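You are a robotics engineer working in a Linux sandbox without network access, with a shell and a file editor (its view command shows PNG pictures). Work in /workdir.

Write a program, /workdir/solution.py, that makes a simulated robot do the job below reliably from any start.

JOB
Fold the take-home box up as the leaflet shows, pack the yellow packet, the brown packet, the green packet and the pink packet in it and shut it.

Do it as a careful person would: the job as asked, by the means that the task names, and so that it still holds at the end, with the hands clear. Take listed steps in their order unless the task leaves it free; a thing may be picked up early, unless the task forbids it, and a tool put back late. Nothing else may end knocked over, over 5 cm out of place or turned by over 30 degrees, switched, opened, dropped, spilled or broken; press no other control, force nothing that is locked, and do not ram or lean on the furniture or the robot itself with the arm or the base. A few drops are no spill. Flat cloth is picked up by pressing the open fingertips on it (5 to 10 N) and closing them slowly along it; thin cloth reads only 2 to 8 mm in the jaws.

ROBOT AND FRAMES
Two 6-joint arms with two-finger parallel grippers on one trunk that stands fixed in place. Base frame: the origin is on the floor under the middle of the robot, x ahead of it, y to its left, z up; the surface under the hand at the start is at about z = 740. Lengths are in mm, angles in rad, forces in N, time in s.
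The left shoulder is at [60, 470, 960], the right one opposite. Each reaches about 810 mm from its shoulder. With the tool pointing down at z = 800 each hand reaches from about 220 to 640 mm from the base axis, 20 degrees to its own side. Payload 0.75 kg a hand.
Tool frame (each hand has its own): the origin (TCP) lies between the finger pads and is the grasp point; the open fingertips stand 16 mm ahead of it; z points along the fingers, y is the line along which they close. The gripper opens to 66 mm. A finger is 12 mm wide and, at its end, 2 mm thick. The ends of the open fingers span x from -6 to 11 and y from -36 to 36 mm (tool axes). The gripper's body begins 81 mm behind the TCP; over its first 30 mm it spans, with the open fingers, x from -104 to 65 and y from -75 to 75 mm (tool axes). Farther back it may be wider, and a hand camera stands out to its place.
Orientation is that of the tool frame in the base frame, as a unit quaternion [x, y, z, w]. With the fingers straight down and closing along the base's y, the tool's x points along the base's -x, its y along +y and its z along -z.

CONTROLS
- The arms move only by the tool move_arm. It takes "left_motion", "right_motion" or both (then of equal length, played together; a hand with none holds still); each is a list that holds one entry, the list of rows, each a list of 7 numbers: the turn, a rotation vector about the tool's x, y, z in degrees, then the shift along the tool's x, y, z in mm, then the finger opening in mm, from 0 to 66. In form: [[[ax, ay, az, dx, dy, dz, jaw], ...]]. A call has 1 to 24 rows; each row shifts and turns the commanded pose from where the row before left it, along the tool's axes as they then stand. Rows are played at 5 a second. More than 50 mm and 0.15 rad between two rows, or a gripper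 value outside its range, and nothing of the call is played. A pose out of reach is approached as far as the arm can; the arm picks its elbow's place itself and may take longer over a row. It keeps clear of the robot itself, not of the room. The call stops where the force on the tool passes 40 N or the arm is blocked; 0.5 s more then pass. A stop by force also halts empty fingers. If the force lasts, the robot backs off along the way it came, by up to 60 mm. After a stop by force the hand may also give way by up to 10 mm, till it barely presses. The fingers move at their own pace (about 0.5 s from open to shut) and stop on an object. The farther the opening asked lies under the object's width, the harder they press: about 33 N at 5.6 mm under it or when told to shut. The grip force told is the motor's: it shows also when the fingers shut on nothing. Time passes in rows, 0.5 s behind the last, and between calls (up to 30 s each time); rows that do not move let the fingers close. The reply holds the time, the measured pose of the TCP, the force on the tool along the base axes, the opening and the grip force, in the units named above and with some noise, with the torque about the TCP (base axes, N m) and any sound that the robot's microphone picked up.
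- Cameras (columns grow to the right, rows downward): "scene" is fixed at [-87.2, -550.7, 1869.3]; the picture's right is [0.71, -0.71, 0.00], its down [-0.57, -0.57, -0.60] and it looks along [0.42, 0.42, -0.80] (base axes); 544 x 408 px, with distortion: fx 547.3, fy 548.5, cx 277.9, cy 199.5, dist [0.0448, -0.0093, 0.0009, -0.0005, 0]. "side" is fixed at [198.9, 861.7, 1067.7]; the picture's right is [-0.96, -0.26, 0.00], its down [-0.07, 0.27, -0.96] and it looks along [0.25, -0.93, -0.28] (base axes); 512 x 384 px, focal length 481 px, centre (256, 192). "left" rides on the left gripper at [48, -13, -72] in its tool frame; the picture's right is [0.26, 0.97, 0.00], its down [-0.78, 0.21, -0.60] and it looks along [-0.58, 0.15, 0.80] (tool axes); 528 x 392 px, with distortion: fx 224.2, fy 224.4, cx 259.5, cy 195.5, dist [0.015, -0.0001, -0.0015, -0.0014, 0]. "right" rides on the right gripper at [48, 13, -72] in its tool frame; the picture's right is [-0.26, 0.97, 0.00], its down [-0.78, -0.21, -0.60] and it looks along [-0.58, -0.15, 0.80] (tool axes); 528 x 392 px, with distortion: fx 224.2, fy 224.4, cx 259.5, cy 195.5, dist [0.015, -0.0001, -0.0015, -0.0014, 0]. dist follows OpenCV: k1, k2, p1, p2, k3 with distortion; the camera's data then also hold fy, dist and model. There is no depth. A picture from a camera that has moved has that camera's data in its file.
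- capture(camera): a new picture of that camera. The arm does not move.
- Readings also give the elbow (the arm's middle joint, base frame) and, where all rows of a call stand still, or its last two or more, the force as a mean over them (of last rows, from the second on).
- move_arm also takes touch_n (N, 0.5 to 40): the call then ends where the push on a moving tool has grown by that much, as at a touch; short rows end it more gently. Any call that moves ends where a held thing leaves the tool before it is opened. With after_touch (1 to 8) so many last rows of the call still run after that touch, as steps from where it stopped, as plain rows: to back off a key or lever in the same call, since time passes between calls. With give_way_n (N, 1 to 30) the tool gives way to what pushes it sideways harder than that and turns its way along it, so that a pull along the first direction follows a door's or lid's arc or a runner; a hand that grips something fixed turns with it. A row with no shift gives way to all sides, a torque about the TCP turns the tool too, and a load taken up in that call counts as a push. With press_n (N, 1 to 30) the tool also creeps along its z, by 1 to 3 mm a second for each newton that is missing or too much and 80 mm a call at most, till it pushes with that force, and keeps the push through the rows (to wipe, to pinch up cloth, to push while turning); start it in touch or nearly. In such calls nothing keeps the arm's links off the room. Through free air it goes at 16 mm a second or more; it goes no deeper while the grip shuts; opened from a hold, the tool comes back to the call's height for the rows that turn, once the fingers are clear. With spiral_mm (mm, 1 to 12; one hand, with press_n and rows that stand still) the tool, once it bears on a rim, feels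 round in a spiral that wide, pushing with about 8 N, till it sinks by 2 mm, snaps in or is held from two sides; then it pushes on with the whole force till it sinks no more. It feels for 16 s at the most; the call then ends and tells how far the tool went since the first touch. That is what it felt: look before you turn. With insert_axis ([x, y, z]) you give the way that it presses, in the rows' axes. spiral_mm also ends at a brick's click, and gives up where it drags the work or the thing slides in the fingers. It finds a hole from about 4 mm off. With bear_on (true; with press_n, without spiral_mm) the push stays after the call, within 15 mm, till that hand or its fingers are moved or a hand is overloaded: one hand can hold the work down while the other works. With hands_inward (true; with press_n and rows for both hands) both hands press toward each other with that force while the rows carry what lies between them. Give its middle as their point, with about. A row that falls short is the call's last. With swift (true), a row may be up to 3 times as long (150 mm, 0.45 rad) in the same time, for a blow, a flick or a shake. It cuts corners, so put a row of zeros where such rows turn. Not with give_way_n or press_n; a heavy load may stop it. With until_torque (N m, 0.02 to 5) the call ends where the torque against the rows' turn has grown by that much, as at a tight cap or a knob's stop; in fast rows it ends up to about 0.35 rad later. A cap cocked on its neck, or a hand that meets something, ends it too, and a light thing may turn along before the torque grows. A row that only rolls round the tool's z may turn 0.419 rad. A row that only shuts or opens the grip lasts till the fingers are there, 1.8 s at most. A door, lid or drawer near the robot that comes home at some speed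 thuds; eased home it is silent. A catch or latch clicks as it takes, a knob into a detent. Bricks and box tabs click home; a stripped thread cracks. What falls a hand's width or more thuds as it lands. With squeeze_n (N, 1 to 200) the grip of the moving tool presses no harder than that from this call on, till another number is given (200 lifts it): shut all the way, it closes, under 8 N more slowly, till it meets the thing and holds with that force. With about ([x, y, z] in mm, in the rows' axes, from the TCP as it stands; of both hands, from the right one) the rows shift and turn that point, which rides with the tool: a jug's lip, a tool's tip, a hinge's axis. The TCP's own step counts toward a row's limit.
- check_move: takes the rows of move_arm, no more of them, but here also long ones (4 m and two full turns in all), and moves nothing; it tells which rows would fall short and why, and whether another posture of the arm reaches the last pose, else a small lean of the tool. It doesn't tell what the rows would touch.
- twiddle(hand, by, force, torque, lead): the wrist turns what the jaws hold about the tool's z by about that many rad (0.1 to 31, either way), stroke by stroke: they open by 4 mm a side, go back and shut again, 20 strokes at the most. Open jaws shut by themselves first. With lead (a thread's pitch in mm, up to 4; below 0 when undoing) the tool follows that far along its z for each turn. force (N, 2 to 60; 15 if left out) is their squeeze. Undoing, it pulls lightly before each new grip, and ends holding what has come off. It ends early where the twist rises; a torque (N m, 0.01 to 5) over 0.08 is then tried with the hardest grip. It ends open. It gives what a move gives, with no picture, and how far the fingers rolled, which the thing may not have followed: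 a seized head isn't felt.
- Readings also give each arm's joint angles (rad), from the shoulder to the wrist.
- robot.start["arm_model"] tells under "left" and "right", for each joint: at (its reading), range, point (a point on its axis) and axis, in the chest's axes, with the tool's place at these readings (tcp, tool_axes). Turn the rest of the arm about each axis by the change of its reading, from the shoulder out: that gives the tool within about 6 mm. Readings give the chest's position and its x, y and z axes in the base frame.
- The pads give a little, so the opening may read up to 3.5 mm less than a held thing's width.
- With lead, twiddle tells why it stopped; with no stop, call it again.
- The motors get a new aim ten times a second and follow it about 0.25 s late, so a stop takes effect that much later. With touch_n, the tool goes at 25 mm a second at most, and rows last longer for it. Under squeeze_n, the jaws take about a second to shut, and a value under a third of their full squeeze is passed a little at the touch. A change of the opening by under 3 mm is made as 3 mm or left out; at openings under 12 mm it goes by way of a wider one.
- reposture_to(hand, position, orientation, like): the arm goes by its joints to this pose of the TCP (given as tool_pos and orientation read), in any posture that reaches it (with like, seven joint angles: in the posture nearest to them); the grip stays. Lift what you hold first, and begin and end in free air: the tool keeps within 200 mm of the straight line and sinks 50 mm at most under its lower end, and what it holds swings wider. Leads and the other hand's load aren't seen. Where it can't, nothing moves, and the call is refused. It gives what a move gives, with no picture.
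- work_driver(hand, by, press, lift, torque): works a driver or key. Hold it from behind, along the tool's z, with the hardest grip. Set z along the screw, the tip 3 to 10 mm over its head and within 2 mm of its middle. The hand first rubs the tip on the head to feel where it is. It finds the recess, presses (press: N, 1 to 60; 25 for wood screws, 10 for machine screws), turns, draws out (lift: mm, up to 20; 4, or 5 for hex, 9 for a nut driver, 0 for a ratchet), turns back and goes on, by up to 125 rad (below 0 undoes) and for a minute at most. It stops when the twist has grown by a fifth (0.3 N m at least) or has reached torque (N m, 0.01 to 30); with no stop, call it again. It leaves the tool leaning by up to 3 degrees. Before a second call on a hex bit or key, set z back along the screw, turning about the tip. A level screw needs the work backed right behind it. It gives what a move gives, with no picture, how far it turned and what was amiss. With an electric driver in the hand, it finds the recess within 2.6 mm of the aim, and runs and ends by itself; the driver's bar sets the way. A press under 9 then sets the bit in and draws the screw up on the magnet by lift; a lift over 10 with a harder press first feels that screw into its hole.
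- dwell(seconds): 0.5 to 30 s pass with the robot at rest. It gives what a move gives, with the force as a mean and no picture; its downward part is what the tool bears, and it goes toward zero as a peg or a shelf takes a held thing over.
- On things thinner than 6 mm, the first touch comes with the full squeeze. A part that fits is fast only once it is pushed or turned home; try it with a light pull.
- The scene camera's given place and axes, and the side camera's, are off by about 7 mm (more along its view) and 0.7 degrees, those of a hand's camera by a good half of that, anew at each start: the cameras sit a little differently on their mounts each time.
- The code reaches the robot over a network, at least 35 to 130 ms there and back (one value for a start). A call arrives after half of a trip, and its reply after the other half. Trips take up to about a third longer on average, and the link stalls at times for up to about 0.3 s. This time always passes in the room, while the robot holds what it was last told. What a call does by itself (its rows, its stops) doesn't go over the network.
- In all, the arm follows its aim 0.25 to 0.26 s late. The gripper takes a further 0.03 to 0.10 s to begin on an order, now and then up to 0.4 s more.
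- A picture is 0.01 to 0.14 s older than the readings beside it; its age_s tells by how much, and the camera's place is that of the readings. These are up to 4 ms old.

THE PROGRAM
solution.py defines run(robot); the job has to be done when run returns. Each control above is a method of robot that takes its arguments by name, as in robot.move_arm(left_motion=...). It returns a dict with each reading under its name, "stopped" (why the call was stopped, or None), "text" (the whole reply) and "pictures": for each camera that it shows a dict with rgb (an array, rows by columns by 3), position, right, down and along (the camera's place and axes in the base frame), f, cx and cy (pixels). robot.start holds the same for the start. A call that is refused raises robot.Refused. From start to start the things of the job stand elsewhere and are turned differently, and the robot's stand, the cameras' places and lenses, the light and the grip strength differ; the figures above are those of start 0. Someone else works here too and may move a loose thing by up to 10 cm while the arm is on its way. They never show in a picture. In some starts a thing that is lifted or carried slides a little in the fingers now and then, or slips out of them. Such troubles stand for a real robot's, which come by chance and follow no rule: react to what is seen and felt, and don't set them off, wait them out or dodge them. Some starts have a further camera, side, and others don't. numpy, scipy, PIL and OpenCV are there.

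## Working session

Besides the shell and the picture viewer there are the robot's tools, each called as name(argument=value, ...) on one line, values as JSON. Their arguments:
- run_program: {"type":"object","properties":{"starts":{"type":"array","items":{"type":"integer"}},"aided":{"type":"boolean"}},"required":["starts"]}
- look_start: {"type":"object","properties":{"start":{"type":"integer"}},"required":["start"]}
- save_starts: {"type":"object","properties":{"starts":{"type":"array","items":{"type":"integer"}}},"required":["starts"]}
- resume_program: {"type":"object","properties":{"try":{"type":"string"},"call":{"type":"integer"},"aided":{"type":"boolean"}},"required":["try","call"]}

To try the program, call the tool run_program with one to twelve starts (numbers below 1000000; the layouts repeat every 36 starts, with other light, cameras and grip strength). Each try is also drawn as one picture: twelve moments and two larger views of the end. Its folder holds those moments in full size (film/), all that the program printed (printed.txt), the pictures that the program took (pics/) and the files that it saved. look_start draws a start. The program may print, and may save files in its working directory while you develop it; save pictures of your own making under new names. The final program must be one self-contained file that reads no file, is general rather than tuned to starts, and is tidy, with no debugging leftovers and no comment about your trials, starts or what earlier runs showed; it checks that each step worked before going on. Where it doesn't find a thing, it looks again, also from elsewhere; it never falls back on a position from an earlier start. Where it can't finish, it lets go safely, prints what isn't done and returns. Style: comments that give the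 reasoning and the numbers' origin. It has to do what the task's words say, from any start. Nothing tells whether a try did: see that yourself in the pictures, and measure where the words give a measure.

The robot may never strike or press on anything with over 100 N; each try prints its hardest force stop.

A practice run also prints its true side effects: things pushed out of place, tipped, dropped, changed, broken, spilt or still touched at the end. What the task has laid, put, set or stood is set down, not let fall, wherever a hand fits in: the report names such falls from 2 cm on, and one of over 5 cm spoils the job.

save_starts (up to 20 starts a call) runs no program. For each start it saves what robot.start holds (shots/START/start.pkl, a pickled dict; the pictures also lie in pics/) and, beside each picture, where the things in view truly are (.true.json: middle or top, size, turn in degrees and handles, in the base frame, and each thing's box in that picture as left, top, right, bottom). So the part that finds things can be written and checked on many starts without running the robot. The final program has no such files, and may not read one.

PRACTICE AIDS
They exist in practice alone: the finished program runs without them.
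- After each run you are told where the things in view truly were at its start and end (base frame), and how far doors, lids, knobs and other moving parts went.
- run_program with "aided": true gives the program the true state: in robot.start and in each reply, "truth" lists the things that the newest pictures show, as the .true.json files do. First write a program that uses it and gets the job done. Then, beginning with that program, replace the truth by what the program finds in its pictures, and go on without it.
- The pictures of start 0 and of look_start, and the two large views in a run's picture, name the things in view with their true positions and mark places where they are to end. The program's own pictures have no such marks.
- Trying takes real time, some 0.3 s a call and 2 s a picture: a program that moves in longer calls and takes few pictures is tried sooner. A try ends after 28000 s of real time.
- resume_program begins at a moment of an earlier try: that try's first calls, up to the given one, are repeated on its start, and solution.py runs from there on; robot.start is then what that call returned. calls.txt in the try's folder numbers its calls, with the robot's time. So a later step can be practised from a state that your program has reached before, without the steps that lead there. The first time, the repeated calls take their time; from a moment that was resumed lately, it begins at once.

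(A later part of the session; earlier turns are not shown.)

run_program(starts=[7232,7233,7234,7241,7245,7247,7250,7253,7256,7259,7261,7267])

```text
start 7232: the program ran to its end; ended at 1141 s after 652 calls; force stops 0; side effects: none; picture: runs/108_start7232/film.png
truly, at the start (base frame, mm): take-home box middle [367.0, 197.0, 741.0], turned 22.0 degrees; packet middle [335.0, -88.0, 752.0], turned -88.0 degrees; take-home box inside top [366.0, 199.0, 743.0], turned 22.0 degrees; packet middle [395.0, -83.0, 752.0], turned 93.0 degrees; packet middle [476.0, -86.0, 752.0], turned 120.0 degrees; packet middle [586.0, -87.0, 752.0], turned 70.0 degrees; take-home box back wall middle [327.0, 298.0, 741.0], turned to -0.0 degrees (shut 90.0, open 0.0); take-home box right side middle [472.0, 239.0, 741.0], turned to 0.0 degrees (shut 90.0, open 0.0); take-home box left side middle [262.0, 155.0, 741.0], turned to 0.0 degrees (shut 90.0, open 0.0); take-home box front wall middle [407.0, 96.0, 741.0], turned to -0.0 degrees (shut 90.0, open 0.0); take-home box right back ear middle [432.0, 339.0, 741.0], turned to 0.0 degrees (shut 90.0, open 0.0); take-home box left back ear middle [222.0, 255.0, 741.0], turned to 0.0 degrees (shut 90.0, open 0.0); take-home box wall top middle [417.0, 73.0, 741.0], turned to -0.0 degrees (shut 90.0, open 0.0); take-home box right front ear middle [513.0, 136.0, 741.0], turned to -0.0 degrees (shut 90.0, open 0.0); take-home box left front ear middle [303.0, 53.0, 741.0], turned to -0.0 degrees (shut 90.0, open 0.0); take-home box inner wall middle [426.0, 51.0, 741.0], turned to 0.0 degrees (shut 90.0, open 0.0)
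truly, at the end (base frame, mm): take-home box middle [385.0, -86.0, 741.0], turned 1.0 degrees; packet middle [443.0, -75.0, 755.0], turned 93.0 degrees; take-home box inside top [385.0, -85.0, 743.0], turned 1.0 degrees; packet middle [409.0, -79.0, 755.0], turned 92.0 degrees; packet middle [368.0, -86.0, 755.0], turned 91.0 degrees; packet middle [327.0, -85.0, 755.0], turned 90.0 degrees; take-home box wall top middle [386.0, -170.0, 785.0], turned to 85.8 degrees (shut 90.0, open 0.0); take-home box front wall middle [387.0, -173.0, 763.0], turned to 89.3 degrees (shut 90.0, open 0.0); take-home box inner wall middle [386.0, -166.0, 764.0], turned to 93.3 degrees (shut 90.0, open 0.0); take-home box right front ear middle [451.0, -169.0, 763.0], turned to 89.6 degrees (shut 90.0, open 0.0); take-home box lid flap middle [386.0, -161.0, 761.0], turned to 84.5 degrees (shut 90.0, open 0.0); take-home box left front ear middle [322.0, -171.0, 763.0], turned to 89.5 degrees (shut 90.0, open 0.0); take-home box lid middle [385.0, -79.0, 781.0], turned to 95.1 degrees (shut 90.0, open 0.0); take-home box right side middle [476.0, -85.0, 763.0], turned to 90.8 degrees (shut 90.0, open 0.0); take-home box right lid wing middle [472.0, -80.0, 765.0], turned to 91.0 degrees (shut 90.0, open 0.0); take-home box left side middle [293.0, -88.0, 763.0], turned to 89.7 degrees (shut 90.0, open 0.0)
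truly, parts that move: take-home box back wall turns from 90 (shut) to 0 (open) degrees: -0 at the start, -1.1 to 90.6 on the way, 87.2 at the end; take-home box right side turns from 90 (shut) to 0 (open) degrees: 0 at the start, 0 to 160.6 on the way, 90.8 at the end; take-home box left side turns from 90 (shut) to 0 (open) degrees: 0 at the start, 0 to 158 on the way, 89.7 at the end; take-home box front wall turns from 90 (shut) to 0 (open) degrees: -0 at the start, -0 to 90.7 on the way, 89.3 at the end; take-home box right back ear turns from 90 (shut) to 0 (open) degrees: 0 at the start, -78 to 148.8 on the way, 89.4 at the end; take-home box left back ear turns from 90 (shut) to 0 (open) degrees: 0 at the start, -69.7 to 150.9 on the way, 89.3 at the end; take-home box wall top turns from 90 (shut) to 0 (open) degrees: -0 at the start, -0 to 98.4 on the way, 85.8 at the end; take-home box right front ear turns from 90 (shut) to 0 (open) degrees: -0 at the start, -78 to 149.4 on the way, 89.6 at the end
The box is folded, packed and shut.

start 7233: the program ran to its end; ended at 1032 s after 595 calls; force stops 0; side effects: none; picture: runs/108_start7233/film.png
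truly, at the start (base frame, mm): take-home box middle [395.0, 68.0, 741.0], turned 7.0 degrees; packet middle [289.0, -234.0, 752.0], turned -115.0 degrees; take-home box inside top [394.0, 70.0, 743.0], turned 7.0 degrees; packet middle [375.0, -189.0, 752.0], turned -92.0 degrees; packet middle [619.0, -105.0, 752.0], turned 82.0 degrees; packet middle [458.0, -209.0, 752.0], turned 71.0 degrees; take-home box left side middle [282.0, 55.0, 741.0], turned to 0.0 degrees (shut 90.0, open 0.0); take-home box left back ear middle [270.0, 162.0, 741.0], turned to 0.0 degrees (shut 90.0, open 0.0); take-home box left front ear middle [295.0, -54.0, 741.0], turned to -0.0 degrees (shut 90.0, open 0.0); take-home box back wall middle [382.0, 176.0, 741.0], turned to -0.0 degrees (shut 90.0, open 0.0); take-home box front wall middle [407.0, -39.0, 741.0], turned to -0.0 degrees (shut 90.0, open 0.0); take-home box left lid wing middle [267.0, 269.0, 741.0], turned to 0.0 degrees (shut 90.0, open 0.0); take-home box wall top middle [410.0, -64.0, 741.0], turned to -0.0 degrees (shut 90.0, open 0.0); take-home box inner wall middle [413.0, -88.0, 741.0], turned to 0.0 degrees (shut 90.0, open 0.0); take-home box lid middle [370.0, 278.0, 741.0], turned to 0.0 degrees (shut 90.0, open 0.0); take-home box right side middle [507.0, 81.0, 741.0], turned to 0.0 degrees (shut 90.0, open 0.0)
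truly, at the end (base frame, mm): take-home box middle [387.0, -88.0, 741.0], turned -2.0 degrees; packet middle [449.0, -81.0, 755.0], turned -93.0 degrees; take-home box inside top [387.0, -87.0, 743.0], turned -2.0 degrees; packet middle [416.0, -76.0, 755.0], turned -92.0 degrees; packet middle [372.0, -83.0, 755.0], turned 94.0 degrees; packet middle [331.0, -82.0, 755.0], turned 88.0 degrees; take-home box wall top middle [384.0, -172.0, 785.0], turned to 88.2 degrees (shut 90.0, open 0.0); take-home box front wall middle [384.0, -175.0, 763.0], turned to 89.3 degrees (shut 90.0, open 0.0); take-home box inner wall middle [384.0, -168.0, 764.0], turned to 90.9 degrees (shut 90.0, open 0.0); take-home box right front ear middle [448.0, -174.0, 763.0], turned to 89.5 degrees (shut 90.0, open 0.0); take-home box lid flap middle [384.0, -163.0, 761.0], turned to 84.4 degrees (shut 90.0, open 0.0); take-home box left front ear middle [319.0, -170.0, 763.0], turned to 89.5 degrees (shut 90.0, open 0.0); take-home box lid middle [387.0, -81.0, 781.0], turned to 95.1 degrees (shut 90.0, open 0.0); take-home box right side middle [478.0, -91.0, 763.0], turned to 90.0 degrees (shut 90.0, open 0.0); take-home box right lid wing middle [474.0, -86.0, 765.0], turned to 89.5 degrees (shut 90.0, open 0.0); take-home box left side middle [295.0, -85.0, 763.0], turned to 89.6 degrees (shut 90.0, open 0.0)
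truly, parts that move: take-home box left side turns from 90 (shut) to 0 (open) degrees: 0 at the start, 0 to 158.4 on the way, 89.6 at the end; take-home box left back ear turns from 90 (shut) to 0 (open) degrees: 0 at the start, -71 to 150.3 on the way, 89.4 at the end; take-home box left front ear turns from 90 (shut) to 0 (open) degrees: -0 at the start, -71 to 151.5 on the way, 89.5 at the end; take-home box back wall turns from 90 (shut) to 0 (open) degrees: -0 at the start, -1.1 to 90.6 on the way, 87.2 at the end; take-home box front wall turns from 90 (shut) to 0 (open) degrees: -0 at the start, -0 to 90.6 on the way, 89.3 at the end; take-home box left lid wing turns from 90 (shut) to 0 (open) degrees: 0 at the start, 0 to 160.7 on the way, 90.5 at the end; take-home box wall top turns from 90 (shut) to 0 (open) degrees: -0 at the start, -0 to 98.2 on the way, 88.2 at the end; take-home box inner wall turns from 90 (shut) to 0 (open) degrees: 0 at the start, 0 to 109.3 on the way, 90.9 at the end
The box is folded, packed and shut.

start 7234: the program ran to its end; ended at 1048 s after 582 calls; force stops 0; side effects: none; picture: runs/108_start7234/film.png
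truly, at the start (base frame, mm): take-home box middle [447.0, 12.0, 742.0], turned -1.0 degrees; packet middle [336.0, -293.0, 752.0], turned -53.0 degrees; take-home box inside top [447.0, 14.0, 743.0], turned -1.0 degrees; packet middle [434.0, -256.0, 752.0], turned -93.0 degrees; packet middle [491.0, -272.0, 752.0], turned -89.0 degrees; packet middle [638.0, -228.0, 752.0], turned -172.0 degrees; take-home box left back ear middle [337.0, 123.0, 742.0], turned to 0.0 degrees (shut 90.0, open 0.0); take-home box left side middle [334.0, 15.0, 742.0], turned to -0.0 degrees (shut 90.0, open 0.0); take-home box back wall middle [449.0, 121.0, 742.0], turned to -0.1 degrees (shut 90.0, open 0.0); take-home box left lid wing middle [349.0, 229.0, 741.0], turned to 0.0 degrees (shut 90.0, open 0.0); take-home box left front ear middle [331.0, -95.0, 742.0], turned to -0.0 degrees (shut 90.0, open 0.0); take-home box lid middle [452.0, 224.0, 741.0], turned to 0.1 degrees (shut 90.0, open 0.0); take-home box front wall middle [444.0, -96.0, 742.0], turned to -0.0 degrees (shut 90.0, open 0.0); take-home box wall top middle [444.0, -121.0, 742.0], turned to 0.0 degrees (shut 90.0, open 0.0); take-home box right back ear middle [562.0, 117.0, 742.0], turned to 0.0 degrees (shut 90.0, open 0.0); take-home box right side middle [560.0, 10.0, 742.0], turned to -0.0 degrees (shut 90.0, open 0.0)
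truly, at the end (base frame, mm): take-home box middle [393.0, -79.0, 741.0], turned 1.0 degrees; packet middle [451.0, -74.0, 755.0], turned -89.0 degrees; take-home box inside top [393.0, -77.0, 743.0], turned 1.0 degrees; packet middle [414.0, -72.0, 755.0], turned -90.0 degrees; packet middle [380.0, -73.0, 755.0], turned -91.0 degrees; packet middle [339.0, -75.0, 755.0], turned 91.0 degrees; take-home box wall top middle [394.0, -162.0, 785.0], turned to 88.7 degrees (shut 90.0, open 0.0); take-home box front wall middle [394.0, -166.0, 763.0], turned to 89.3 degrees (shut 90.0, open 0.0); take-home box inner wall middle [394.0, -158.0, 764.0], turned to 90.3 degrees (shut 90.0, open 0.0); take-home box right front ear middle [459.0, -161.0, 763.0], turned to 89.5 degrees (shut 90.0, open 0.0); take-home box lid flap middle [394.0, -154.0, 761.0], turned to 84.5 degrees (shut 90.0, open 0.0); take-home box left front ear middle [330.0, -163.0, 763.0], turned to 89.5 degrees (shut 90.0, open 0.0); take-home box lid middle [393.0, -72.0, 781.0], turned to 95.1 degrees (shut 90.0, open 0.0); take-home box right side middle [485.0, -78.0, 763.0], turned to 90.0 degrees (shut 90.0, open 0.0); take-home box right lid wing middle [479.0, -73.0, 765.0], turned to 92.8 degrees (shut 90.0, open 0.0); take-home box left side middle [302.0, -80.0, 763.0], turned to 89.6 degrees (shut 90.0, open 0.0)
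truly, parts that move: take-home box left back ear turns from 90 (shut) to 0 (open) degrees: 0 at the start, -74.7 to 149.8 on the way, 89.3 at the end; take-home box left side turns from 90 (shut) to 0 (open) degrees: -0 at the start, -0 to 159.6 on the way, 89.6 at the end; take-home box back wall turns from 90 (shut) to 0 (open) degrees: -0.1 at the start, -1.2 to 90.6 on the way, 87.2 at the end; take-home box left lid wing turns from 90 (shut) to 0 (open) degrees: 0 at the start, -0.1 to 160.7 on the way, 89.7 at the end; take-home box left front ear turns from 90 (shut) to 0 (open) degrees: -0 at the start, -74.8 to 149.3 on the way, 89.5 at the end; take-home box lid turns from 90 (shut) to 0 (open) degrees: 0.1 at the start, -0.5 to 95.1 on the way, 95.1 at the end; take-home box front wall turns from 90 (shut) to 0 (open) degrees: -0 at the start, -0 to 90.6 on the way, 89.3 at the end; take-home box wall top turns from 90 (shut) to 0 (open) degrees: 0 at the start, 0 to 98.2 on the way, 88.7 at the end
The box is folded, packed and shut.

start 7241: the program ran to its end; ended at 1102 s after 616 calls; force stops 0; side effects: none; picture: runs/108_start7241/film.png
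truly, at the start (base frame, mm): take-home box middle [420.0, 38.0, 741.0], turned -19.0 degrees; packet middle [328.0, -280.0, 752.0], turned -86.0 degrees; take-home box inside top [420.0, 40.0, 743.0], turned -19.0 degrees; packet middle [406.0, -271.0, 752.0], turned -73.0 degrees; packet middle [555.0, -318.0, 752.0], turned 161.0 degrees; packet middle [651.0, -178.0, 752.0], turned 158.0 degrees; take-home box left side middle [313.0, 75.0, 741.0], turned to 0.0 degrees (shut 90.0, open 0.0); take-home box front wall middle [385.0, -64.0, 741.0], turned to -0.0 degrees (shut 90.0, open 0.0); take-home box left front ear middle [277.0, -29.0, 741.0], turned to -0.0 degrees (shut 90.0, open 0.0); take-home box wall top middle [376.0, -88.0, 741.0], turned to -0.0 degrees (shut 90.0, open 0.0); take-home box inner wall middle [369.0, -111.0, 741.0], turned to 0.0 degrees (shut 90.0, open 0.0); take-home box back wall middle [455.0, 141.0, 741.0], turned to -0.0 degrees (shut 90.0, open 0.0); take-home box left back ear middle [348.0, 177.0, 741.0], turned to 0.0 degrees (shut 90.0, open 0.0); take-home box right side middle [527.0, 1.0, 741.0], turned to 0.0 degrees (shut 90.0, open 0.0); take-home box right front ear middle [491.0, -103.0, 741.0], turned to -0.0 degrees (shut 90.0, open 0.0); take-home box right back ear middle [561.0, 103.0, 741.0], turned to 0.0 degrees (shut 90.0, open 0.0)
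truly, at the end (base frame, mm): take-home box middle [398.0, -79.0, 741.0], turned 0.0 degrees; packet middle [457.0, -71.0, 755.0], turned -91.0 degrees; take-home box inside top [398.0, -77.0, 743.0], turned 0.0 degrees; packet middle [420.0, -77.0, 755.0], turned -90.0 degrees; packet middle [388.0, -71.0, 755.0], turned 89.0 degrees; packet middle [345.0, -75.0, 755.0], turned 90.0 degrees; take-home box wall top middle [398.0, -162.0, 785.0], turned to 90.0 degrees (shut 90.0, open 0.0); take-home box front wall middle [398.0, -166.0, 763.0], turned to 89.3 degrees (shut 90.0, open 0.0); take-home box inner wall middle [398.0, -159.0, 763.0], turned to 89.2 degrees (shut 90.0, open 0.0); take-home box right front ear middle [463.0, -162.0, 763.0], turned to 89.5 degrees (shut 90.0, open 0.0); take-home box lid flap middle [398.0, -154.0, 761.0], turned to 84.3 degrees (shut 90.0, open 0.0); take-home box left front ear middle [334.0, -162.0, 763.0], turned to 89.5 degrees (shut 90.0, open 0.0); take-home box lid middle [398.0, -72.0, 781.0], turned to 95.1 degrees (shut 90.0, open 0.0); take-home box right side middle [490.0, -79.0, 763.0], turned to 89.8 degrees (shut 90.0, open 0.0); take-home box right lid wing middle [483.0, -74.0, 765.0], turned to 97.9 degrees (shut 90.0, open 0.0); take-home box left side middle [306.0, -79.0, 763.0], turned to 89.6 degrees (shut 90.0, open 0.0)
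truly, parts that move: take-home box left side turns from 90 (shut) to 0 (open) degrees: 0 at the start, 0 to 159.6 on the way, 89.6 at the end; take-home box front wall turns from 90 (shut) to 0 (open) degrees: -0 at the start, -0.1 to 90.6 on the way, 89.3 at the end; take-home box left front ear turns from 90 (shut) to 0 (open) degrees: -0 at the start, -74.7 to 149.2 on the way, 89.5 at the end; take-home box wall top turns from 90 (shut) to 0 (open) degrees: -0 at the start, -0 to 98.1 on the way, 90 at the end; take-home box inner wall turns from 90 (shut) to 0 (open) degrees: 0 at the start, 0 to 109 on the way, 89.2 at the end; take-home box back wall turns from 90 (shut) to 0 (open) degrees: -0 at the start, -1.1 to 90.6 on the way, 87.2 at the end; take-home box left back ear turns from 90 (shut) to 0 (open) degrees: 0 at the start, -74.6 to 149.5 on the way, 89.3 at the end; take-home box right side turns from 90 (shut) to 0 (open) degrees: 0 at the start, 0 to 160.7 on the way, 89.8 at the end
Trouble when trying to pack the pink packet: stopped in row 4 (right hand): the held thing left the tool; the commanded pose is now the measured one
The box is folded, packed and shut.

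start 7245: the program ran to its end; ended at 1080 s after 611 calls; force stops 0; side effects: none; picture: runs/108_start7245/film.png
truly, at the start (base frame, mm): take-home box middle [375.0, 64.0, 741.0], turned 9.0 degrees; packet middle [311.0, -146.0, 754.0], turned -93.0 degrees; take-home box inside top [374.0, 65.0, 743.0], turned 9.0 degrees; packet middle [568.0, -8.0, 752.0], turned -79.0 degrees; packet middle [409.0, -227.0, 752.0], turned -79.0 degrees; packet middle [551.0, -269.0, 752.0], turned -17.0 degrees; take-home box left side middle [263.0, 45.0, 741.0], turned to 0.0 degrees (shut 90.0, open 0.0); take-home box left front ear middle [281.0, -64.0, 741.0], turned to -0.0 degrees (shut 90.0, open 0.0); take-home box left back ear middle [246.0, 151.0, 741.0], turned to 0.0 degrees (shut 90.0, open 0.0); take-home box front wall middle [392.0, -43.0, 741.0], turned to -0.0 degrees (shut 90.0, open 0.0); take-home box back wall middle [357.0, 170.0, 741.0], turned to 0.0 degrees (shut 90.0, open 0.0); take-home box wall top middle [396.0, -68.0, 741.0], turned to 0.0 degrees (shut 90.0, open 0.0); take-home box inner wall middle [400.0, -92.0, 741.0], turned to 0.0 degrees (shut 90.0, open 0.0); take-home box right side middle [486.0, 82.0, 741.0], turned to -0.0 degrees (shut 90.0, open 0.0); take-home box left lid wing middle [238.0, 258.0, 741.0], turned to 0.0 degrees (shut 90.0, open 0.0); take-home box right front ear middle [504.0, -27.0, 741.0], turned to -0.0 degrees (shut 90.0, open 0.0)
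truly, at the end (base frame, mm): take-home box middle [392.0, -82.0, 741.0], turned 3.0 degrees; packet middle [452.0, -67.0, 755.0], turned -79.0 degrees; take-home box inside top [392.0, -81.0, 743.0], turned 3.0 degrees; packet middle [411.0, -66.0, 755.0], turned -80.0 degrees; packet middle [375.0, -82.0, 755.0], turned -87.0 degrees; packet middle [335.0, -76.0, 755.0], turned -86.0 degrees; take-home box wall top middle [396.0, -166.0, 785.0], turned to 88.3 degrees (shut 90.0, open 0.0); take-home box front wall middle [397.0, -169.0, 763.0], turned to 89.4 degrees (shut 90.0, open 0.0); take-home box inner wall middle [396.0, -162.0, 764.0], turned to 92.2 degrees (shut 90.0, open 0.0); take-home box right front ear middle [461.0, -162.0, 763.0], turned to 89.6 degrees (shut 90.0, open 0.0); take-home box lid flap middle [396.0, -158.0, 761.0], turned to 82.7 degrees (shut 90.0, open 0.0); take-home box left front ear middle [332.0, -169.0, 763.0], turned to 89.6 degrees (shut 90.0, open 0.0); take-home box lid middle [391.0, -75.0, 781.0], turned to 95.1 degrees (shut 90.0, open 0.0); take-home box right side middle [483.0, -77.0, 763.0], turned to 90.2 degrees (shut 90.0, open 0.0); take-home box right lid wing middle [478.0, -73.0, 765.0], turned to 90.1 degrees (shut 90.0, open 0.0); take-home box left side middle [300.0, -87.0, 763.0], turned to 90.1 degrees (shut 90.0, open 0.0)
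truly, parts that move: take-home box left side turns from 90 (shut) to 0 (open) degrees: 0 at the start, 0 to 157.7 on the way, 90.1 at the end; take-home box left front ear turns from 90 (shut) to 0 (open) degrees: -0 at the start, -68.6 to 149.5 on the way, 89.6 at the end; take-home box left back ear turns from 90 (shut) to 0 (open) degrees: 0 at the start, -68.5 to 150.5 on the way, 89.4 at the end; take-home box front wall turns from 90 (shut) to 0 (open) degrees: -0 at the start, -0 to 90.7 on the way, 89.4 at the end; take-home box back wall turns from 90 (shut) to 0 (open) degrees: 0 at the start, -1.2 to 90.6 on the way, 87.2 at the end; take-home box wall top turns from 90 (shut) to 0 (open) degrees: 0 at the start, 0 to 98.5 on the way, 88.3 at the end; take-home box inner wall turns from 90 (shut) to 0 (open) degrees: 0 at the start, 0 to 109.3 on the way, 92.2 at the end; take-home box right side turns from 90 (shut) to 0 (open) degrees: -0 at the start, -0 to 160.8 on the way, 90.2 at the end
Trouble when trying to pack the yellow packet: stopped in row 4 (right hand): the held thing left the tool; the commanded pose is now the measured one
While withdrawing: the yellow packet is not in the hand
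The box is folded, packed and shut.

start 7247: the program ran to its end; ended at 1079 s after 615 calls; force stops 0; side effects: none; picture: runs/108_start7247/film.png
truly, at the start (base frame, mm): take-home box middle [337.0, 132.0, 742.0], turned 1.0 degrees; packet middle [299.0, -215.0, 752.0], turned -88.0 degrees; take-home box inside top [337.0, 134.0, 743.0], turned 1.0 degrees; packet middle [625.0, -150.0, 752.0], turned 16.0 degrees; packet middle [467.0, -195.0, 752.0], turned -82.0 degrees; packet middle [620.0, -302.0, 752.0], turned 168.0 degrees; take-home box front wall middle [338.0, 24.0, 742.0], turned to -0.0 degrees (shut 90.0, open 0.0); take-home box left front ear middle [226.0, 20.0, 742.0], turned to -0.0 degrees (shut 90.0, open 0.0); take-home box wall top middle [339.0, -1.0, 742.0], turned to 0.0 degrees (shut 90.0, open 0.0); take-home box inner wall middle [339.0, -26.0, 742.0], turned to 0.0 degrees (shut 90.0, open 0.0); take-home box left side middle [224.0, 130.0, 742.0], turned to -0.0 degrees (shut 90.0, open 0.0); take-home box right front ear middle [451.0, 23.0, 742.0], turned to -0.0 degrees (shut 90.0, open 0.0); take-home box right side middle [450.0, 134.0, 742.0], turned to -0.0 degrees (shut 90.0, open 0.0); take-home box back wall middle [335.0, 240.0, 742.0], turned to -0.1 degrees (shut 90.0, open 0.0); take-home box left back ear middle [222.0, 238.0, 742.0], turned to 0.0 degrees (shut 90.0, open 0.0); take-home box right back ear middle [448.0, 241.0, 742.0], turned to 0.0 degrees (shut 90.0, open 0.0)
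truly, at the end (base frame, mm): take-home box middle [388.0, -88.0, 741.0], turned 1.0 degrees; packet middle [448.0, -74.0, 755.0], turned -88.0 degrees; take-home box inside top [388.0, -87.0, 743.0], turned 1.0 degrees; packet middle [410.0, -82.0, 755.0], turned 91.0 degrees; packet middle [370.0, -85.0, 755.0], turned 91.0 degrees; packet middle [329.0, -87.0, 755.0], turned 91.0 degrees; take-home box wall top middle [389.0, -172.0, 785.0], turned to 87.7 degrees (shut 90.0, open 0.0); take-home box front wall middle [390.0, -175.0, 763.0], turned to 89.3 degrees (shut 90.0, open 0.0); take-home box inner wall middle [389.0, -168.0, 764.0], turned to 91.4 degrees (shut 90.0, open 0.0); take-home box right front ear middle [454.0, -170.0, 763.0], turned to 89.5 degrees (shut 90.0, open 0.0); take-home box lid flap middle [389.0, -163.0, 761.0], turned to 84.5 degrees (shut 90.0, open 0.0); take-home box left front ear middle [325.0, -173.0, 763.0], turned to 89.5 degrees (shut 90.0, open 0.0); take-home box lid middle [387.0, -81.0, 781.0], turned to 95.1 degrees (shut 90.0, open 0.0); take-home box right side middle [479.0, -86.0, 763.0], turned to 90.0 degrees (shut 90.0, open 0.0); take-home box right lid wing middle [474.0, -82.0, 765.0], turned to 90.1 degrees (shut 90.0, open 0.0); take-home box left side middle [296.0, -90.0, 763.0], turned to 89.6 degrees (shut 90.0, open 0.0)
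truly, parts that move: take-home box front wall turns from 90 (shut) to 0 (open) degrees: -0 at the start, -0.1 to 90.8 on the way, 89.3 at the end; take-home box left front ear turns from 90 (shut) to 0 (open) degrees: -0 at the start, -71.5 to 149.6 on the way, 89.5 at the end; take-home box wall top turns from 90 (shut) to 0 (open) degrees: 0 at the start, 0 to 98.2 on the way, 87.7 at the end; take-home box inner wall turns from 90 (shut) to 0 (open) degrees: 0 at the start, 0 to 109.5 on the way, 91.4 at the end; take-home box left side turns from 90 (shut) to 0 (open) degrees: -0 at the start, -0 to 158.5 on the way, 89.6 at the end; take-home box right front ear turns from 90 (shut) to 0 (open) degrees: -0 at the start, -78.4 to 148.4 on the way, 89.5 at the end; take-home box right side turns from 90 (shut) to 0 (open) degrees: -0 at the start, -0 to 160.8 on the way, 90 at the end; take-home box back wall turns from 90 (shut) to 0 (open) degrees: -0.1 at the start, -1.2 to 90.6 on the way, 87.2 at the end
The box is folded, packed and shut.

start 7250: the program ran to its end; ended at 1050 s after 595 calls; force stops 0; side effects: none; picture: runs/108_start7250/film.png
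truly, at the start (base frame, mm): take-home box middle [355.0, 68.0, 741.0], turned -26.0 degrees; packet middle [273.0, -223.0, 752.0], turned -85.0 degrees; take-home box inside top [356.0, 70.0, 743.0], turned -26.0 degrees; packet middle [368.0, -226.0, 752.0], turned -82.0 degrees; packet middle [598.0, -240.0, 752.0], turned 81.0 degrees; packet middle [483.0, -278.0, 752.0], turned 0.0 degrees; take-home box front wall middle [308.0, -30.0, 741.0], turned to -0.0 degrees (shut 90.0, open 0.0); take-home box wall top middle [298.0, -52.0, 741.0], turned to -0.0 degrees (shut 90.0, open 0.0); take-home box right side middle [457.0, 19.0, 741.0], turned to 0.0 degrees (shut 90.0, open 0.0); take-home box inner wall middle [287.0, -74.0, 741.0], turned to 0.0 degrees (shut 90.0, open 0.0); take-home box right front ear middle [409.0, -80.0, 741.0], turned to -0.0 degrees (shut 90.0, open 0.0); take-home box left side middle [253.0, 117.0, 741.0], turned to 0.0 degrees (shut 90.0, open 0.0); take-home box left front ear middle [205.0, 17.0, 741.0], turned to -0.0 degrees (shut 90.0, open 0.0); take-home box back wall middle [402.0, 166.0, 741.0], turned to -0.0 degrees (shut 90.0, open 0.0); take-home box right back ear middle [503.0, 117.0, 741.0], turned to 0.0 degrees (shut 90.0, open 0.0); take-home box left back ear middle [299.0, 214.0, 741.0], turned to 0.0 degrees (shut 90.0, open 0.0)
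truly, at the end (base frame, mm): take-home box middle [377.0, -87.0, 741.0], turned 0.0 degrees; packet middle [437.0, -84.0, 755.0], turned -89.0 degrees; take-home box inside top [377.0, -85.0, 743.0], turned 0.0 degrees; packet middle [395.0, -78.0, 755.0], turned -91.0 degrees; packet middle [358.0, -87.0, 755.0], turned 89.0 degrees; packet middle [319.0, -83.0, 755.0], turned 89.0 degrees; take-home box wall top middle [376.0, -170.0, 785.0], turned to 87.4 degrees (shut 90.0, open 0.0); take-home box front wall middle [376.0, -173.0, 763.0], turned to 89.3 degrees (shut 90.0, open 0.0); take-home box right front ear middle [440.0, -170.0, 763.0], turned to 89.6 degrees (shut 90.0, open 0.0); take-home box inner wall middle [376.0, -166.0, 764.0], turned to 91.6 degrees (shut 90.0, open 0.0); take-home box lid flap middle [376.0, -162.0, 761.0], turned to 84.5 degrees (shut 90.0, open 0.0); take-home box left front ear middle [312.0, -170.0, 763.0], turned to 89.5 degrees (shut 90.0, open 0.0); take-home box lid middle [377.0, -80.0, 781.0], turned to 95.1 degrees (shut 90.0, open 0.0); take-home box right side middle [468.0, -87.0, 763.0], turned to 90.6 degrees (shut 90.0, open 0.0); take-home box right lid wing middle [463.0, -82.0, 765.0], turned to 91.7 degrees (shut 90.0, open 0.0); take-home box left side middle [285.0, -86.0, 763.0], turned to 89.6 degrees (shut 90.0, open 0.0)
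truly, parts that move: take-home box front wall turns from 90 (shut) to 0 (open) degrees: -0 at the start, -0 to 90.7 on the way, 89.3 at the end; take-home box wall top turns from 90 (shut) to 0 (open) degrees: -0 at the start, -0 to 98.4 on the way, 87.4 at the end; take-home box right side turns from 90 (shut) to 0 (open) degrees: 0 at the start, 0 to 160.8 on the way, 90.6 at the end; take-home box inner wall turns from 90 (shut) to 0 (open) degrees: 0 at the start, 0 to 109.8 on the way, 91.6 at the end; take-home box right front ear turns from 90 (shut) to 0 (open) degrees: -0 at the start, -78.5 to 148.7 on the way, 89.6 at the end; take-home box left side turns from 90 (shut) to 0 (open) degrees: 0 at the start, 0 to 158 on the way, 89.6 at the end; take-home box left front ear turns from 90 (shut) to 0 (open) degrees: -0 at the start, -69.7 to 150.2 on the way, 89.5 at the end; take-home box back wall turns from 90 (shut) to 0 (open) degrees: -0 at the start, -1.1 to 90.6 on the way, 87.2 at the end
The box is folded, packed and shut.

start 7253: the program ran to its end; ended at 1136 s after 641 calls; force stops 0; side effects: none; picture: runs/108_start7253/film.png
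truly, at the start (base frame, mm): take-home box middle [421.0, 106.0, 741.0], turned -12.0 degrees; packet middle [312.0, -153.0, 752.0], turned 104.0 degrees; take-home box inside top [422.0, 108.0, 743.0], turned -12.0 degrees; packet middle [559.0, -153.0, 752.0], turned -91.0 degrees; packet middle [493.0, -135.0, 752.0], turned -89.0 degrees; packet middle [646.0, -153.0, 752.0], turned 106.0 degrees; take-home box left side middle [311.0, 131.0, 741.0], turned to 0.0 degrees (shut 90.0, open 0.0); take-home box left front ear middle [287.0, 23.0, 741.0], turned to -0.0 degrees (shut 90.0, open 0.0); take-home box inner wall middle [388.0, -48.0, 741.0], turned to 0.0 degrees (shut 90.0, open 0.0); take-home box front wall middle [398.0, 1.0, 741.0], turned to -0.0 degrees (shut 90.0, open 0.0); take-home box wall top middle [393.0, -24.0, 741.0], turned to -0.0 degrees (shut 90.0, open 0.0); take-home box left back ear middle [334.0, 236.0, 741.0], turned to 0.0 degrees (shut 90.0, open 0.0); take-home box back wall middle [444.0, 212.0, 741.0], turned to -0.0 degrees (shut 90.0, open 0.0); take-home box right front ear middle [508.0, -25.0, 741.0], turned to -0.0 degrees (shut 90.0, open 0.0); take-home box right side middle [532.0, 82.0, 741.0], turned to 0.0 degrees (shut 90.0, open 0.0); take-home box right back ear middle [554.0, 188.0, 741.0], turned to 0.0 degrees (shut 90.0, open 0.0)
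truly, at the end (base frame, mm): take-home box middle [403.0, -82.0, 741.0], turned 0.0 degrees; packet middle [467.0, -80.0, 755.0], turned 89.0 degrees; take-home box inside top [403.0, -80.0, 743.0], turned 0.0 degrees; packet middle [424.0, -75.0, 755.0], turned 89.0 degrees; packet middle [393.0, -80.0, 755.0], turned -91.0 degrees; packet middle [349.0, -81.0, 755.0], turned 91.0 degrees; take-home box wall top middle [404.0, -165.0, 785.0], turned to 87.3 degrees (shut 90.0, open 0.0); take-home box front wall middle [404.0, -169.0, 763.0], turned to 89.3 degrees (shut 90.0, open 0.0); take-home box inner wall middle [404.0, -162.0, 764.0], turned to 91.7 degrees (shut 90.0, open 0.0); take-home box lid flap middle [404.0, -157.0, 761.0], turned to 84.5 degrees (shut 90.0, open 0.0); take-home box right front ear middle [468.0, -165.0, 763.0], turned to 89.5 degrees (shut 90.0, open 0.0); take-home box left front ear middle [339.0, -166.0, 763.0], turned to 89.5 degrees (shut 90.0, open 0.0); take-home box lid middle [403.0, -75.0, 781.0], turned to 95.1 degrees (shut 90.0, open 0.0); take-home box right side middle [495.0, -81.0, 763.0], turned to 90.0 degrees (shut 90.0, open 0.0); take-home box right lid wing middle [489.0, -76.0, 765.0], turned to 93.8 degrees (shut 90.0, open 0.0); take-home box left side middle [312.0, -83.0, 763.0], turned to 89.6 degrees (shut 90.0, open 0.0)
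truly, parts that move: take-home box left side turns from 90 (shut) to 0 (open) degrees: 0 at the start, 0 to 159.2 on the way, 89.6 at the end; take-home box left front ear turns from 90 (shut) to 0 (open) degrees: -0 at the start, -73.5 to 149.8 on the way, 89.5 at the end; take-home box inner wall turns from 90 (shut) to 0 (open) degrees: 0 at the start, 0 to 109.7 on the way, 91.7 at the end; take-home box front wall turns from 90 (shut) to 0 (open) degrees: -0 at the start, -0.1 to 90.6 on the way, 89.3 at the end; take-home box wall top turns from 90 (shut) to 0 (open) degrees: -0 at the start, -0 to 98.1 on the way, 87.3 at the end; take-home box left back ear turns from 90 (shut) to 0 (open) degrees: 0 at the start, -73.5 to 150.3 on the way, 89.4 at the end; take-home box back wall turns from 90 (shut) to 0 (open) degrees: -0 at the start, -1.2 to 90.6 on the way, 87.2 at the end; take-home box right front ear turns from 90 (shut) to 0 (open) degrees: -0 at the start, -78.8 to 149.2 on the way, 89.5 at the end
Trouble when trying to pack the pink packet: stopped in row 1 (right hand): the held thing left the tool; the commanded pose is now the measured one
The box is folded, packed and shut.

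start 7256: the program ran to its end; ended at 1092 s after 593 calls; force stops 0; side effects: none; picture: runs/108_start7256/film.png
truly, at the start (base frame, mm): take-home box middle [392.0, 44.0, 741.0], turned 4.0 degrees; packet middle [287.0, -279.0, 752.0], turned 111.0 degrees; take-home box inside top [392.0, 46.0, 743.0], turned 4.0 degrees; packet middle [634.0, -286.0, 752.0], turned 125.0 degrees; packet middle [405.0, -251.0, 752.0], turned 139.0 degrees; packet middle [524.0, -243.0, 752.0], turned -102.0 degrees; take-home box left side middle [279.0, 36.0, 741.0], turned to 0.0 degrees (shut 90.0, open 0.0); take-home box back wall middle [385.0, 152.0, 741.0], turned to -0.0 degrees (shut 90.0, open 0.0); take-home box front wall middle [400.0, -64.0, 741.0], turned to -0.0 degrees (shut 90.0, open 0.0); take-home box left back ear middle [272.0, 144.0, 741.0], turned to 0.0 degrees (shut 90.0, open 0.0); take-home box left front ear middle [287.0, -74.0, 741.0], turned to -0.0 degrees (shut 90.0, open 0.0); take-home box wall top middle [401.0, -89.0, 741.0], turned to -0.0 degrees (shut 90.0, open 0.0); take-home box right side middle [505.0, 52.0, 741.0], turned to 0.0 degrees (shut 90.0, open 0.0); take-home box inner wall middle [403.0, -113.0, 741.0], turned to 0.0 degrees (shut 90.0, open 0.0); take-home box right back ear middle [498.0, 159.0, 741.0], turned to 0.0 degrees (shut 90.0, open 0.0); take-home box right front ear middle [513.0, -58.0, 741.0], turned to -0.0 degrees (shut 90.0, open 0.0)
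truly, at the end (base frame, mm): take-home box middle [389.0, -73.0, 741.0], turned 1.0 degrees; packet middle [445.0, -71.0, 755.0], turned 92.0 degrees; take-home box inside top [389.0, -72.0, 743.0], turned 1.0 degrees; packet middle [634.0, -286.0, 752.0], turned 125.0 degrees; packet middle [408.0, -253.0, 752.0], turned -165.0 degrees; packet middle [524.0, -243.0, 752.0], turned -102.0 degrees; take-home box lid flap middle [383.0, 154.0, 905.0], turned to 53.8 degrees (shut 90.0, open 0.0); take-home box wall top middle [391.0, -157.0, 785.0], turned to 88.6 degrees (shut 90.0, open 0.0); take-home box front wall middle [392.0, -160.0, 763.0], turned to 89.3 degrees (shut 90.0, open 0.0); take-home box inner wall middle [391.0, -153.0, 764.0], turned to 90.4 degrees (shut 90.0, open 0.0); take-home box right front ear middle [456.0, -155.0, 763.0], turned to 89.5 degrees (shut 90.0, open 0.0); take-home box left front ear middle [327.0, -159.0, 763.0], turned to 89.5 degrees (shut 90.0, open 0.0); take-home box lid middle [385.0, 102.0, 829.0], turned to 7.0 degrees (shut 90.0, open 0.0); take-home box left lid wing middle [298.0, 89.0, 842.0], turned to 89.0 degrees (shut 90.0, open 0.0); take-home box right lid wing middle [472.0, 94.0, 842.0], turned to 90.3 degrees (shut 90.0, open 0.0); take-home box right side middle [481.0, -71.0, 763.0], turned to 89.7 degrees (shut 90.0, open 0.0)
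truly, parts that move: take-home box left side turns from 90 (shut) to 0 (open) degrees: 0 at the start, 0 to 157.6 on the way, 89.7 at the end; take-home box back wall turns from 90 (shut) to 0 (open) degrees: -0 at the start, -0.6 to 90.6 on the way, 39.9 at the end; take-home box front wall turns from 90 (shut) to 0 (open) degrees: -0 at the start, -0 to 90.6 on the way, 89.3 at the end; take-home box left back ear turns from 90 (shut) to 0 (open) degrees: 0 at the start, -68 to 150.2 on the way, 85.4 at the end; take-home box left front ear turns from 90 (shut) to 0 (open) degrees: -0 at the start, -68.1 to 149.9 on the way, 89.5 at the end; take-home box wall top turns from 90 (shut) to 0 (open) degrees: -0 at the start, -0 to 98.1 on the way, 88.6 at the end; take-home box right side turns from 90 (shut) to 0 (open) degrees: 0 at the start, 0 to 161.1 on the way, 89.7 at the end; take-home box inner wall turns from 90 (shut) to 0 (open) degrees: 0 at the start, 0 to 109.6 on the way, 90.4 at the end
Giving up: could not pack the brown packet. Not done: pack the brown packet, pack the green packet, pack the pink packet, shut the box.

start 7259: the program ran to its end; ended at 1106 s after 645 calls; force stops 0; side effects: none; picture: runs/108_start7259/film.png
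truly, at the start (base frame, mm): take-home box middle [448.0, 146.0, 742.0], turned -14.0 degrees; packet middle [300.0, -123.0, 752.0], turned -83.0 degrees; take-home box inside top [448.0, 148.0, 743.0], turned -14.0 degrees; packet middle [390.0, -150.0, 752.0], turned -62.0 degrees; packet middle [546.0, -128.0, 752.0], turned -120.0 degrees; packet middle [641.0, -145.0, 752.0], turned -98.0 degrees; take-home box left front ear middle [312.0, 65.0, 742.0], turned to -0.0 degrees (shut 90.0, open 0.0); take-home box left side middle [338.0, 173.0, 742.0], turned to -0.0 degrees (shut 90.0, open 0.0); take-home box front wall middle [422.0, 41.0, 742.0], turned to -0.0 degrees (shut 90.0, open 0.0); take-home box wall top middle [416.0, 17.0, 742.0], turned to 0.0 degrees (shut 90.0, open 0.0); take-home box inner wall middle [411.0, -7.0, 742.0], turned to 0.0 degrees (shut 90.0, open 0.0); take-home box left back ear middle [363.0, 277.0, 742.0], turned to 0.0 degrees (shut 90.0, open 0.0); take-home box back wall middle [473.0, 251.0, 742.0], turned to -0.1 degrees (shut 90.0, open 0.0); take-home box right front ear middle [532.0, 12.0, 742.0], turned to -0.0 degrees (shut 90.0, open 0.0); take-home box right side middle [558.0, 119.0, 742.0], turned to -0.0 degrees (shut 90.0, open 0.0); take-home box right back ear middle [583.0, 224.0, 742.0], turned to 0.0 degrees (shut 90.0, open 0.0)
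truly, at the end (base frame, mm): take-home box middle [393.0, -81.0, 741.0], turned 1.0 degrees; packet middle [462.0, -74.0, 755.0], turned -89.0 degrees; take-home box inside top [393.0, -80.0, 743.0], turned 1.0 degrees; packet middle [417.0, -77.0, 755.0], turned -88.0 degrees; packet middle [378.0, -73.0, 755.0], turned -89.0 degrees; packet middle [338.0, -83.0, 755.0], turned 96.0 degrees; take-home box wall top middle [395.0, -165.0, 784.0], turned to 92.0 degrees (shut 90.0, open 0.0); take-home box front wall middle [395.0, -168.0, 763.0], turned to 89.4 degrees (shut 90.0, open 0.0); take-home box inner wall middle [395.0, -161.0, 763.0], turned to 88.2 degrees (shut 90.0, open 0.0); take-home box right front ear middle [460.0, -163.0, 763.0], turned to 89.5 degrees (shut 90.0, open 0.0); take-home box lid flap middle [395.0, -157.0, 761.0], turned to 83.1 degrees (shut 90.0, open 0.0); take-home box left front ear middle [331.0, -166.0, 763.0], turned to 89.5 degrees (shut 90.0, open 0.0); take-home box lid middle [393.0, -74.0, 781.0], turned to 95.1 degrees (shut 90.0, open 0.0); take-home box right side middle [485.0, -79.0, 763.0], turned to 89.9 degrees (shut 90.0, open 0.0); take-home box right lid wing middle [479.0, -74.0, 765.0], turned to 93.2 degrees (shut 90.0, open 0.0); take-home box left side middle [302.0, -83.0, 763.0], turned to 89.7 degrees (shut 90.0, open 0.0)
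truly, parts that move: take-home box left front ear turns from 90 (shut) to 0 (open) degrees: -0 at the start, -69.5 to 149.8 on the way, 89.5 at the end; take-home box left side turns from 90 (shut) to 0 (open) degrees: -0 at the start, -0 to 158 on the way, 89.7 at the end; take-home box front wall turns from 90 (shut) to 0 (open) degrees: -0 at the start, -0.1 to 90.7 on the way, 89.4 at the end; take-home box wall top turns from 90 (shut) to 0 (open) degrees: 0 at the start, 0 to 98.4 on the way, 92 at the end; take-home box inner wall turns from 90 (shut) to 0 (open) degrees: 0 at the start, 0 to 109.8 on the way, 88.2 at the end; take-home box left back ear turns from 90 (shut) to 0 (open) degrees: 0 at the start, -69.4 to 150.6 on the way, 89.3 at the end; take-home box back wall turns from 90 (shut) to 0 (open) degrees: -0.1 at the start, -0.5 to 90.6 on the way, 87.2 at the end; take-home box right front ear turns from 90 (shut) to 0 (open) degrees: -0 at the start, -78.5 to 149.1 on the way, 89.5 at the end
The box is folded, packed and shut.

start 7261: the program ran to its end; ended at 1129 s after 664 calls; force stops 0; side effects: none; picture: runs/108_start7261/film.png
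truly, at the start (base frame, mm): take-home box middle [497.0, 193.0, 741.0], turned 6.0 degrees; packet middle [332.0, -127.0, 752.0], turned -124.0 degrees; take-home box inside top [497.0, 195.0, 743.0], turned 6.0 degrees; packet middle [424.0, -94.0, 752.0], turned -98.0 degrees; packet middle [491.0, -124.0, 752.0], turned -90.0 degrees; packet middle [555.0, -84.0, 752.0], turned 91.0 degrees; take-home box left side middle [384.0, 182.0, 741.0], turned to 0.0 degrees (shut 90.0, open 0.0); take-home box left front ear middle [395.0, 72.0, 741.0], turned to -0.0 degrees (shut 90.0, open 0.0); take-home box left back ear middle [374.0, 289.0, 741.0], turned to 0.0 degrees (shut 90.0, open 0.0); take-home box inner wall middle [513.0, 36.0, 741.0], turned to 0.0 degrees (shut 90.0, open 0.0); take-home box wall top middle [510.0, 61.0, 741.0], turned to -0.0 degrees (shut 90.0, open 0.0); take-home box front wall middle [508.0, 85.0, 741.0], turned to -0.0 degrees (shut 90.0, open 0.0); take-home box back wall middle [486.0, 301.0, 741.0], turned to -0.0 degrees (shut 90.0, open 0.0); take-home box left lid wing middle [373.0, 396.0, 741.0], turned to 0.0 degrees (shut 90.0, open 0.0); take-home box lid middle [476.0, 403.0, 741.0], turned to 0.0 degrees (shut 90.0, open 0.0); take-home box right side middle [610.0, 204.0, 741.0], turned to 0.0 degrees (shut 90.0, open 0.0)
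truly, at the end (base frame, mm): take-home box middle [399.0, -82.0, 741.0], turned 0.0 degrees; packet middle [458.0, -77.0, 755.0], turned -92.0 degrees; take-home box inside top [399.0, -80.0, 743.0], turned 0.0 degrees; packet middle [424.0, -78.0, 755.0], turned 89.0 degrees; packet middle [388.0, -74.0, 755.0], turned -90.0 degrees; packet middle [347.0, -78.0, 755.0], turned -90.0 degrees; take-home box wall top middle [399.0, -165.0, 785.0], turned to 89.1 degrees (shut 90.0, open 0.0); take-home box front wall middle [399.0, -169.0, 763.0], turned to 89.3 degrees (shut 90.0, open 0.0); take-home box inner wall middle [399.0, -161.0, 763.0], turned to 89.9 degrees (shut 90.0, open 0.0); take-home box lid flap middle [399.0, -157.0, 761.0], turned to 84.4 degrees (shut 90.0, open 0.0); take-home box right front ear middle [464.0, -165.0, 763.0], turned to 89.5 degrees (shut 90.0, open 0.0); take-home box left front ear middle [335.0, -165.0, 763.0], turned to 89.5 degrees (shut 90.0, open 0.0); take-home box lid middle [399.0, -75.0, 781.0], turned to 95.1 degrees (shut 90.0, open 0.0); take-home box right side middle [491.0, -81.0, 763.0], turned to 89.6 degrees (shut 90.0, open 0.0); take-home box right lid wing middle [486.0, -77.0, 765.0], turned to 89.0 degrees (shut 90.0, open 0.0); take-home box left side middle [308.0, -82.0, 763.0], turned to 89.6 degrees (shut 90.0, open 0.0)
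truly, parts that move: take-home box left side turns from 90 (shut) to 0 (open) degrees: 0 at the start, 0 to 158.3 on the way, 89.6 at the end; take-home box left front ear turns from 90 (shut) to 0 (open) degrees: -0 at the start, -70.6 to 149.9 on the way, 89.5 at the end; take-home box left back ear turns from 90 (shut) to 0 (open) degrees: 0 at the start, -70.5 to 149.5 on the way, 89.3 at the end; take-home box inner wall turns from 90 (shut) to 0 (open) degrees: 0 at the start, 0 to 107.9 on the way, 89.9 at the end; take-home box wall top turns from 90 (shut) to 0 (open) degrees: -0 at the start, -0 to 98 on the way, 89.1 at the end; take-home box front wall turns from 90 (shut) to 0 (open) degrees: -0 at the start, -0.1 to 90.6 on the way, 89.3 at the end; take-home box back wall turns from 90 (shut) to 0 (open) degrees: -0 at the start, -1.1 to 90.6 on the way, 87.2 at the end; take-home box left lid wing turns from 90 (shut) to 0 (open) degrees: 0 at the start, 0 to 158.9 on the way, 89.9 at the end
The box is folded, packed and shut.

start 7267: the program ran to its end; ended at 1174 s after 665 calls; force stops 0; side effects: none; picture: runs/108_start7267/film.png
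truly, at the start (base frame, mm): take-home box middle [483.0, 201.0, 742.0], turned -12.0 degrees; packet middle [422.0, -170.0, 752.0], turned -102.0 degrees; take-home box inside top [483.0, 203.0, 743.0], turned -12.0 degrees; packet middle [299.0, 3.0, 752.0], turned -98.0 degrees; packet middle [580.0, -53.0, 752.0], turned -97.0 degrees; packet middle [598.0, -189.0, 752.0], turned 29.0 degrees; take-home box left side middle [372.0, 224.0, 742.0], turned to -0.0 degrees (shut 90.0, open 0.0); take-home box left front ear middle [350.0, 116.0, 742.0], turned to -0.0 degrees (shut 90.0, open 0.0); take-home box left back ear middle [394.0, 329.0, 742.0], turned to 0.0 degrees (shut 90.0, open 0.0); take-home box front wall middle [461.0, 95.0, 742.0], turned to -0.0 degrees (shut 90.0, open 0.0); take-home box wall top middle [456.0, 71.0, 742.0], turned to 0.0 degrees (shut 90.0, open 0.0); take-home box back wall middle [505.0, 307.0, 742.0], turned to -0.1 degrees (shut 90.0, open 0.0); take-home box inner wall middle [451.0, 47.0, 742.0], turned to 0.0 degrees (shut 90.0, open 0.0); take-home box left lid wing middle [425.0, 432.0, 741.0], turned to 0.0 degrees (shut 90.0, open 0.0); take-home box right side middle [594.0, 178.0, 742.0], turned to -0.0 degrees (shut 90.0, open 0.0); take-home box right front ear middle [571.0, 70.0, 742.0], turned to -0.0 degrees (shut 90.0, open 0.0)
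truly, at the end (base frame, mm): take-home box middle [398.0, -76.0, 741.0], turned 1.0 degrees; packet middle [457.0, -67.0, 755.0], turned 90.0 degrees; take-home box inside top [398.0, -75.0, 743.0], turned 1.0 degrees; packet middle [421.0, -70.0, 755.0], turned -88.0 degrees; packet middle [386.0, -71.0, 755.0], turned -89.0 degrees; packet middle [343.0, -74.0, 755.0], turned -81.0 degrees; take-home box wall top middle [400.0, -160.0, 785.0], turned to 88.2 degrees (shut 90.0, open 0.0); take-home box front wall middle [400.0, -163.0, 763.0], turned to 89.3 degrees (shut 90.0, open 0.0); take-home box inner wall middle [400.0, -156.0, 764.0], turned to 90.9 degrees (shut 90.0, open 0.0); take-home box lid flap middle [400.0, -151.0, 761.0], turned to 84.4 degrees (shut 90.0, open 0.0); take-home box right front ear middle [464.0, -158.0, 763.0], turned to 89.5 degrees (shut 90.0, open 0.0); take-home box left front ear middle [335.0, -161.0, 763.0], turned to 89.5 degrees (shut 90.0, open 0.0); take-home box lid middle [398.0, -69.0, 781.0], turned to 95.1 degrees (shut 90.0, open 0.0); take-home box right side middle [489.0, -74.0, 763.0], turned to 89.7 degrees (shut 90.0, open 0.0); take-home box right lid wing middle [485.0, -69.0, 765.0], turned to 90.2 degrees (shut 90.0, open 0.0); take-home box left side middle [306.0, -79.0, 763.0], turned to 89.6 degrees (shut 90.0, open 0.0)
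truly, parts that move: take-home box left side turns from 90 (shut) to 0 (open) degrees: -0 at the start, -0.1 to 158.4 on the way, 89.6 at the end; take-home box left front ear turns from 90 (shut) to 0 (open) degrees: -0 at the start, -71 to 149.6 on the way, 89.5 at the end; take-home box left back ear turns from 90 (shut) to 0 (open) degrees: 0 at the start, -71 to 151.4 on the way, 89.4 at the end; take-home box front wall turns from 90 (shut) to 0 (open) degrees: -0 at the start, -0 to 90.6 on the way, 89.3 at the end; take-home box wall top turns from 90 (shut) to 0 (open) degrees: 0 at the start, 0 to 98.3 on the way, 88.2 at the end; take-home box back wall turns from 90 (shut) to 0 (open) degrees: -0.1 at the start, -0.8 to 90.6 on the way, 87.2 at the end; take-home box inner wall turns from 90 (shut) to 0 (open) degrees: 0 at the start, 0 to 109.6 on the way, 90.9 at the end; take-home box left lid wing turns from 90 (shut) to 0 (open) degrees: 0 at the start, 0 to 160.4 on the way, 90.4 at the end
Trouble when trying to pack the pink packet: stopped in row 4 (right hand): the held thing left the tool; the commanded pose is now the measured one
The box is folded, packed and shut.
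```

```bash
cd /workdir && cp solution.py good_108.py && cat runs/108_start7256/printed.txt; tail -60 runs/108_start7256/calls.txt | cut -c1-200; ls runs/108_start7256/pics | tail -30
```

```text
Giving up: could not pack the brown packet. Not done: pack the brown packet, pack the green packet, pack the pink packet, shut the box.
534 983.4 s capture
535 985.5 s move_arm
536 985.6 s capture
537 988.0 s move_arm
538 989.4 s move_arm
539 992.8 s move_arm
540 994.2 s move_arm
541 995.8 s move_arm
542 995.9 s capture
543 997.3 s move_arm
544 999.0 s move_arm
545 1000.5 s move_arm
546 1002.0 s move_arm
547 1008.8 s move_arm
548 1008.9 s capture
549 1011.0 s move_arm
550 1011.1 s capture
551 1013.0 s move_arm
552 1014.4 s move_arm
553 1018.0 s move_arm
554 1019.4 s move_arm
555 1021.1 s move_arm
556 1021.1 s capture
557 1022.4 s move_arm
558 1024.0 s move_arm
559 1025.6 s move_arm
560 1027.0 s move_arm
561 1034.0 s move_arm
562 1034.1 s capture
563 1036.1 s move_arm
564 1036.2 s capture
565 1038.6 s move_arm
566 1040.0 s move_arm
567 1043.4 s move_arm
568 1044.8 s move_arm
569 1046.5 s move_arm
570 1046.5 s capture
571 1047.8 s move_arm
572 1049.4 s move_arm
573 1051.0 s move_arm
574 1052.4 s move_arm
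575 1059.4 s move_arm
576 1059.5 s capture
577 1061.6 s move_arm
578 1061.7 s capture
579 1064.1 s move_arm
580 1065.5 s move_arm
581 1068.9 s move_arm
582 1070.3 s move_arm
583 1072.0 s move_arm
584 1072.1 s capture
585 1073.4 s move_arm
586 1075.0 s move_arm
587 1076.6 s move_arm
588 1078.0 s move_arm
589 1079.2 s move_arm
590 1080.4 s move_arm
591 1081.6 s move_arm
592 1087.7 s move_arm
593 1092.1 s move_arm
552_right.json
552_right.png
554_right.json
554_right.png
560_right.json
560_right.png
566_right.json
566_right.png
568_right.json
568_right.png
574_right.json
574_right.png
581_right.json
581_right.png
583_right.json
583_right.png
589_right.json
589_right.png
595_right.json
595_right.png
597_right.json
597_right.png
603_right.json
603_right.png
609_right.json
609_right.png
611_right.json
611_right.png
618_right.json
618_right.png
```

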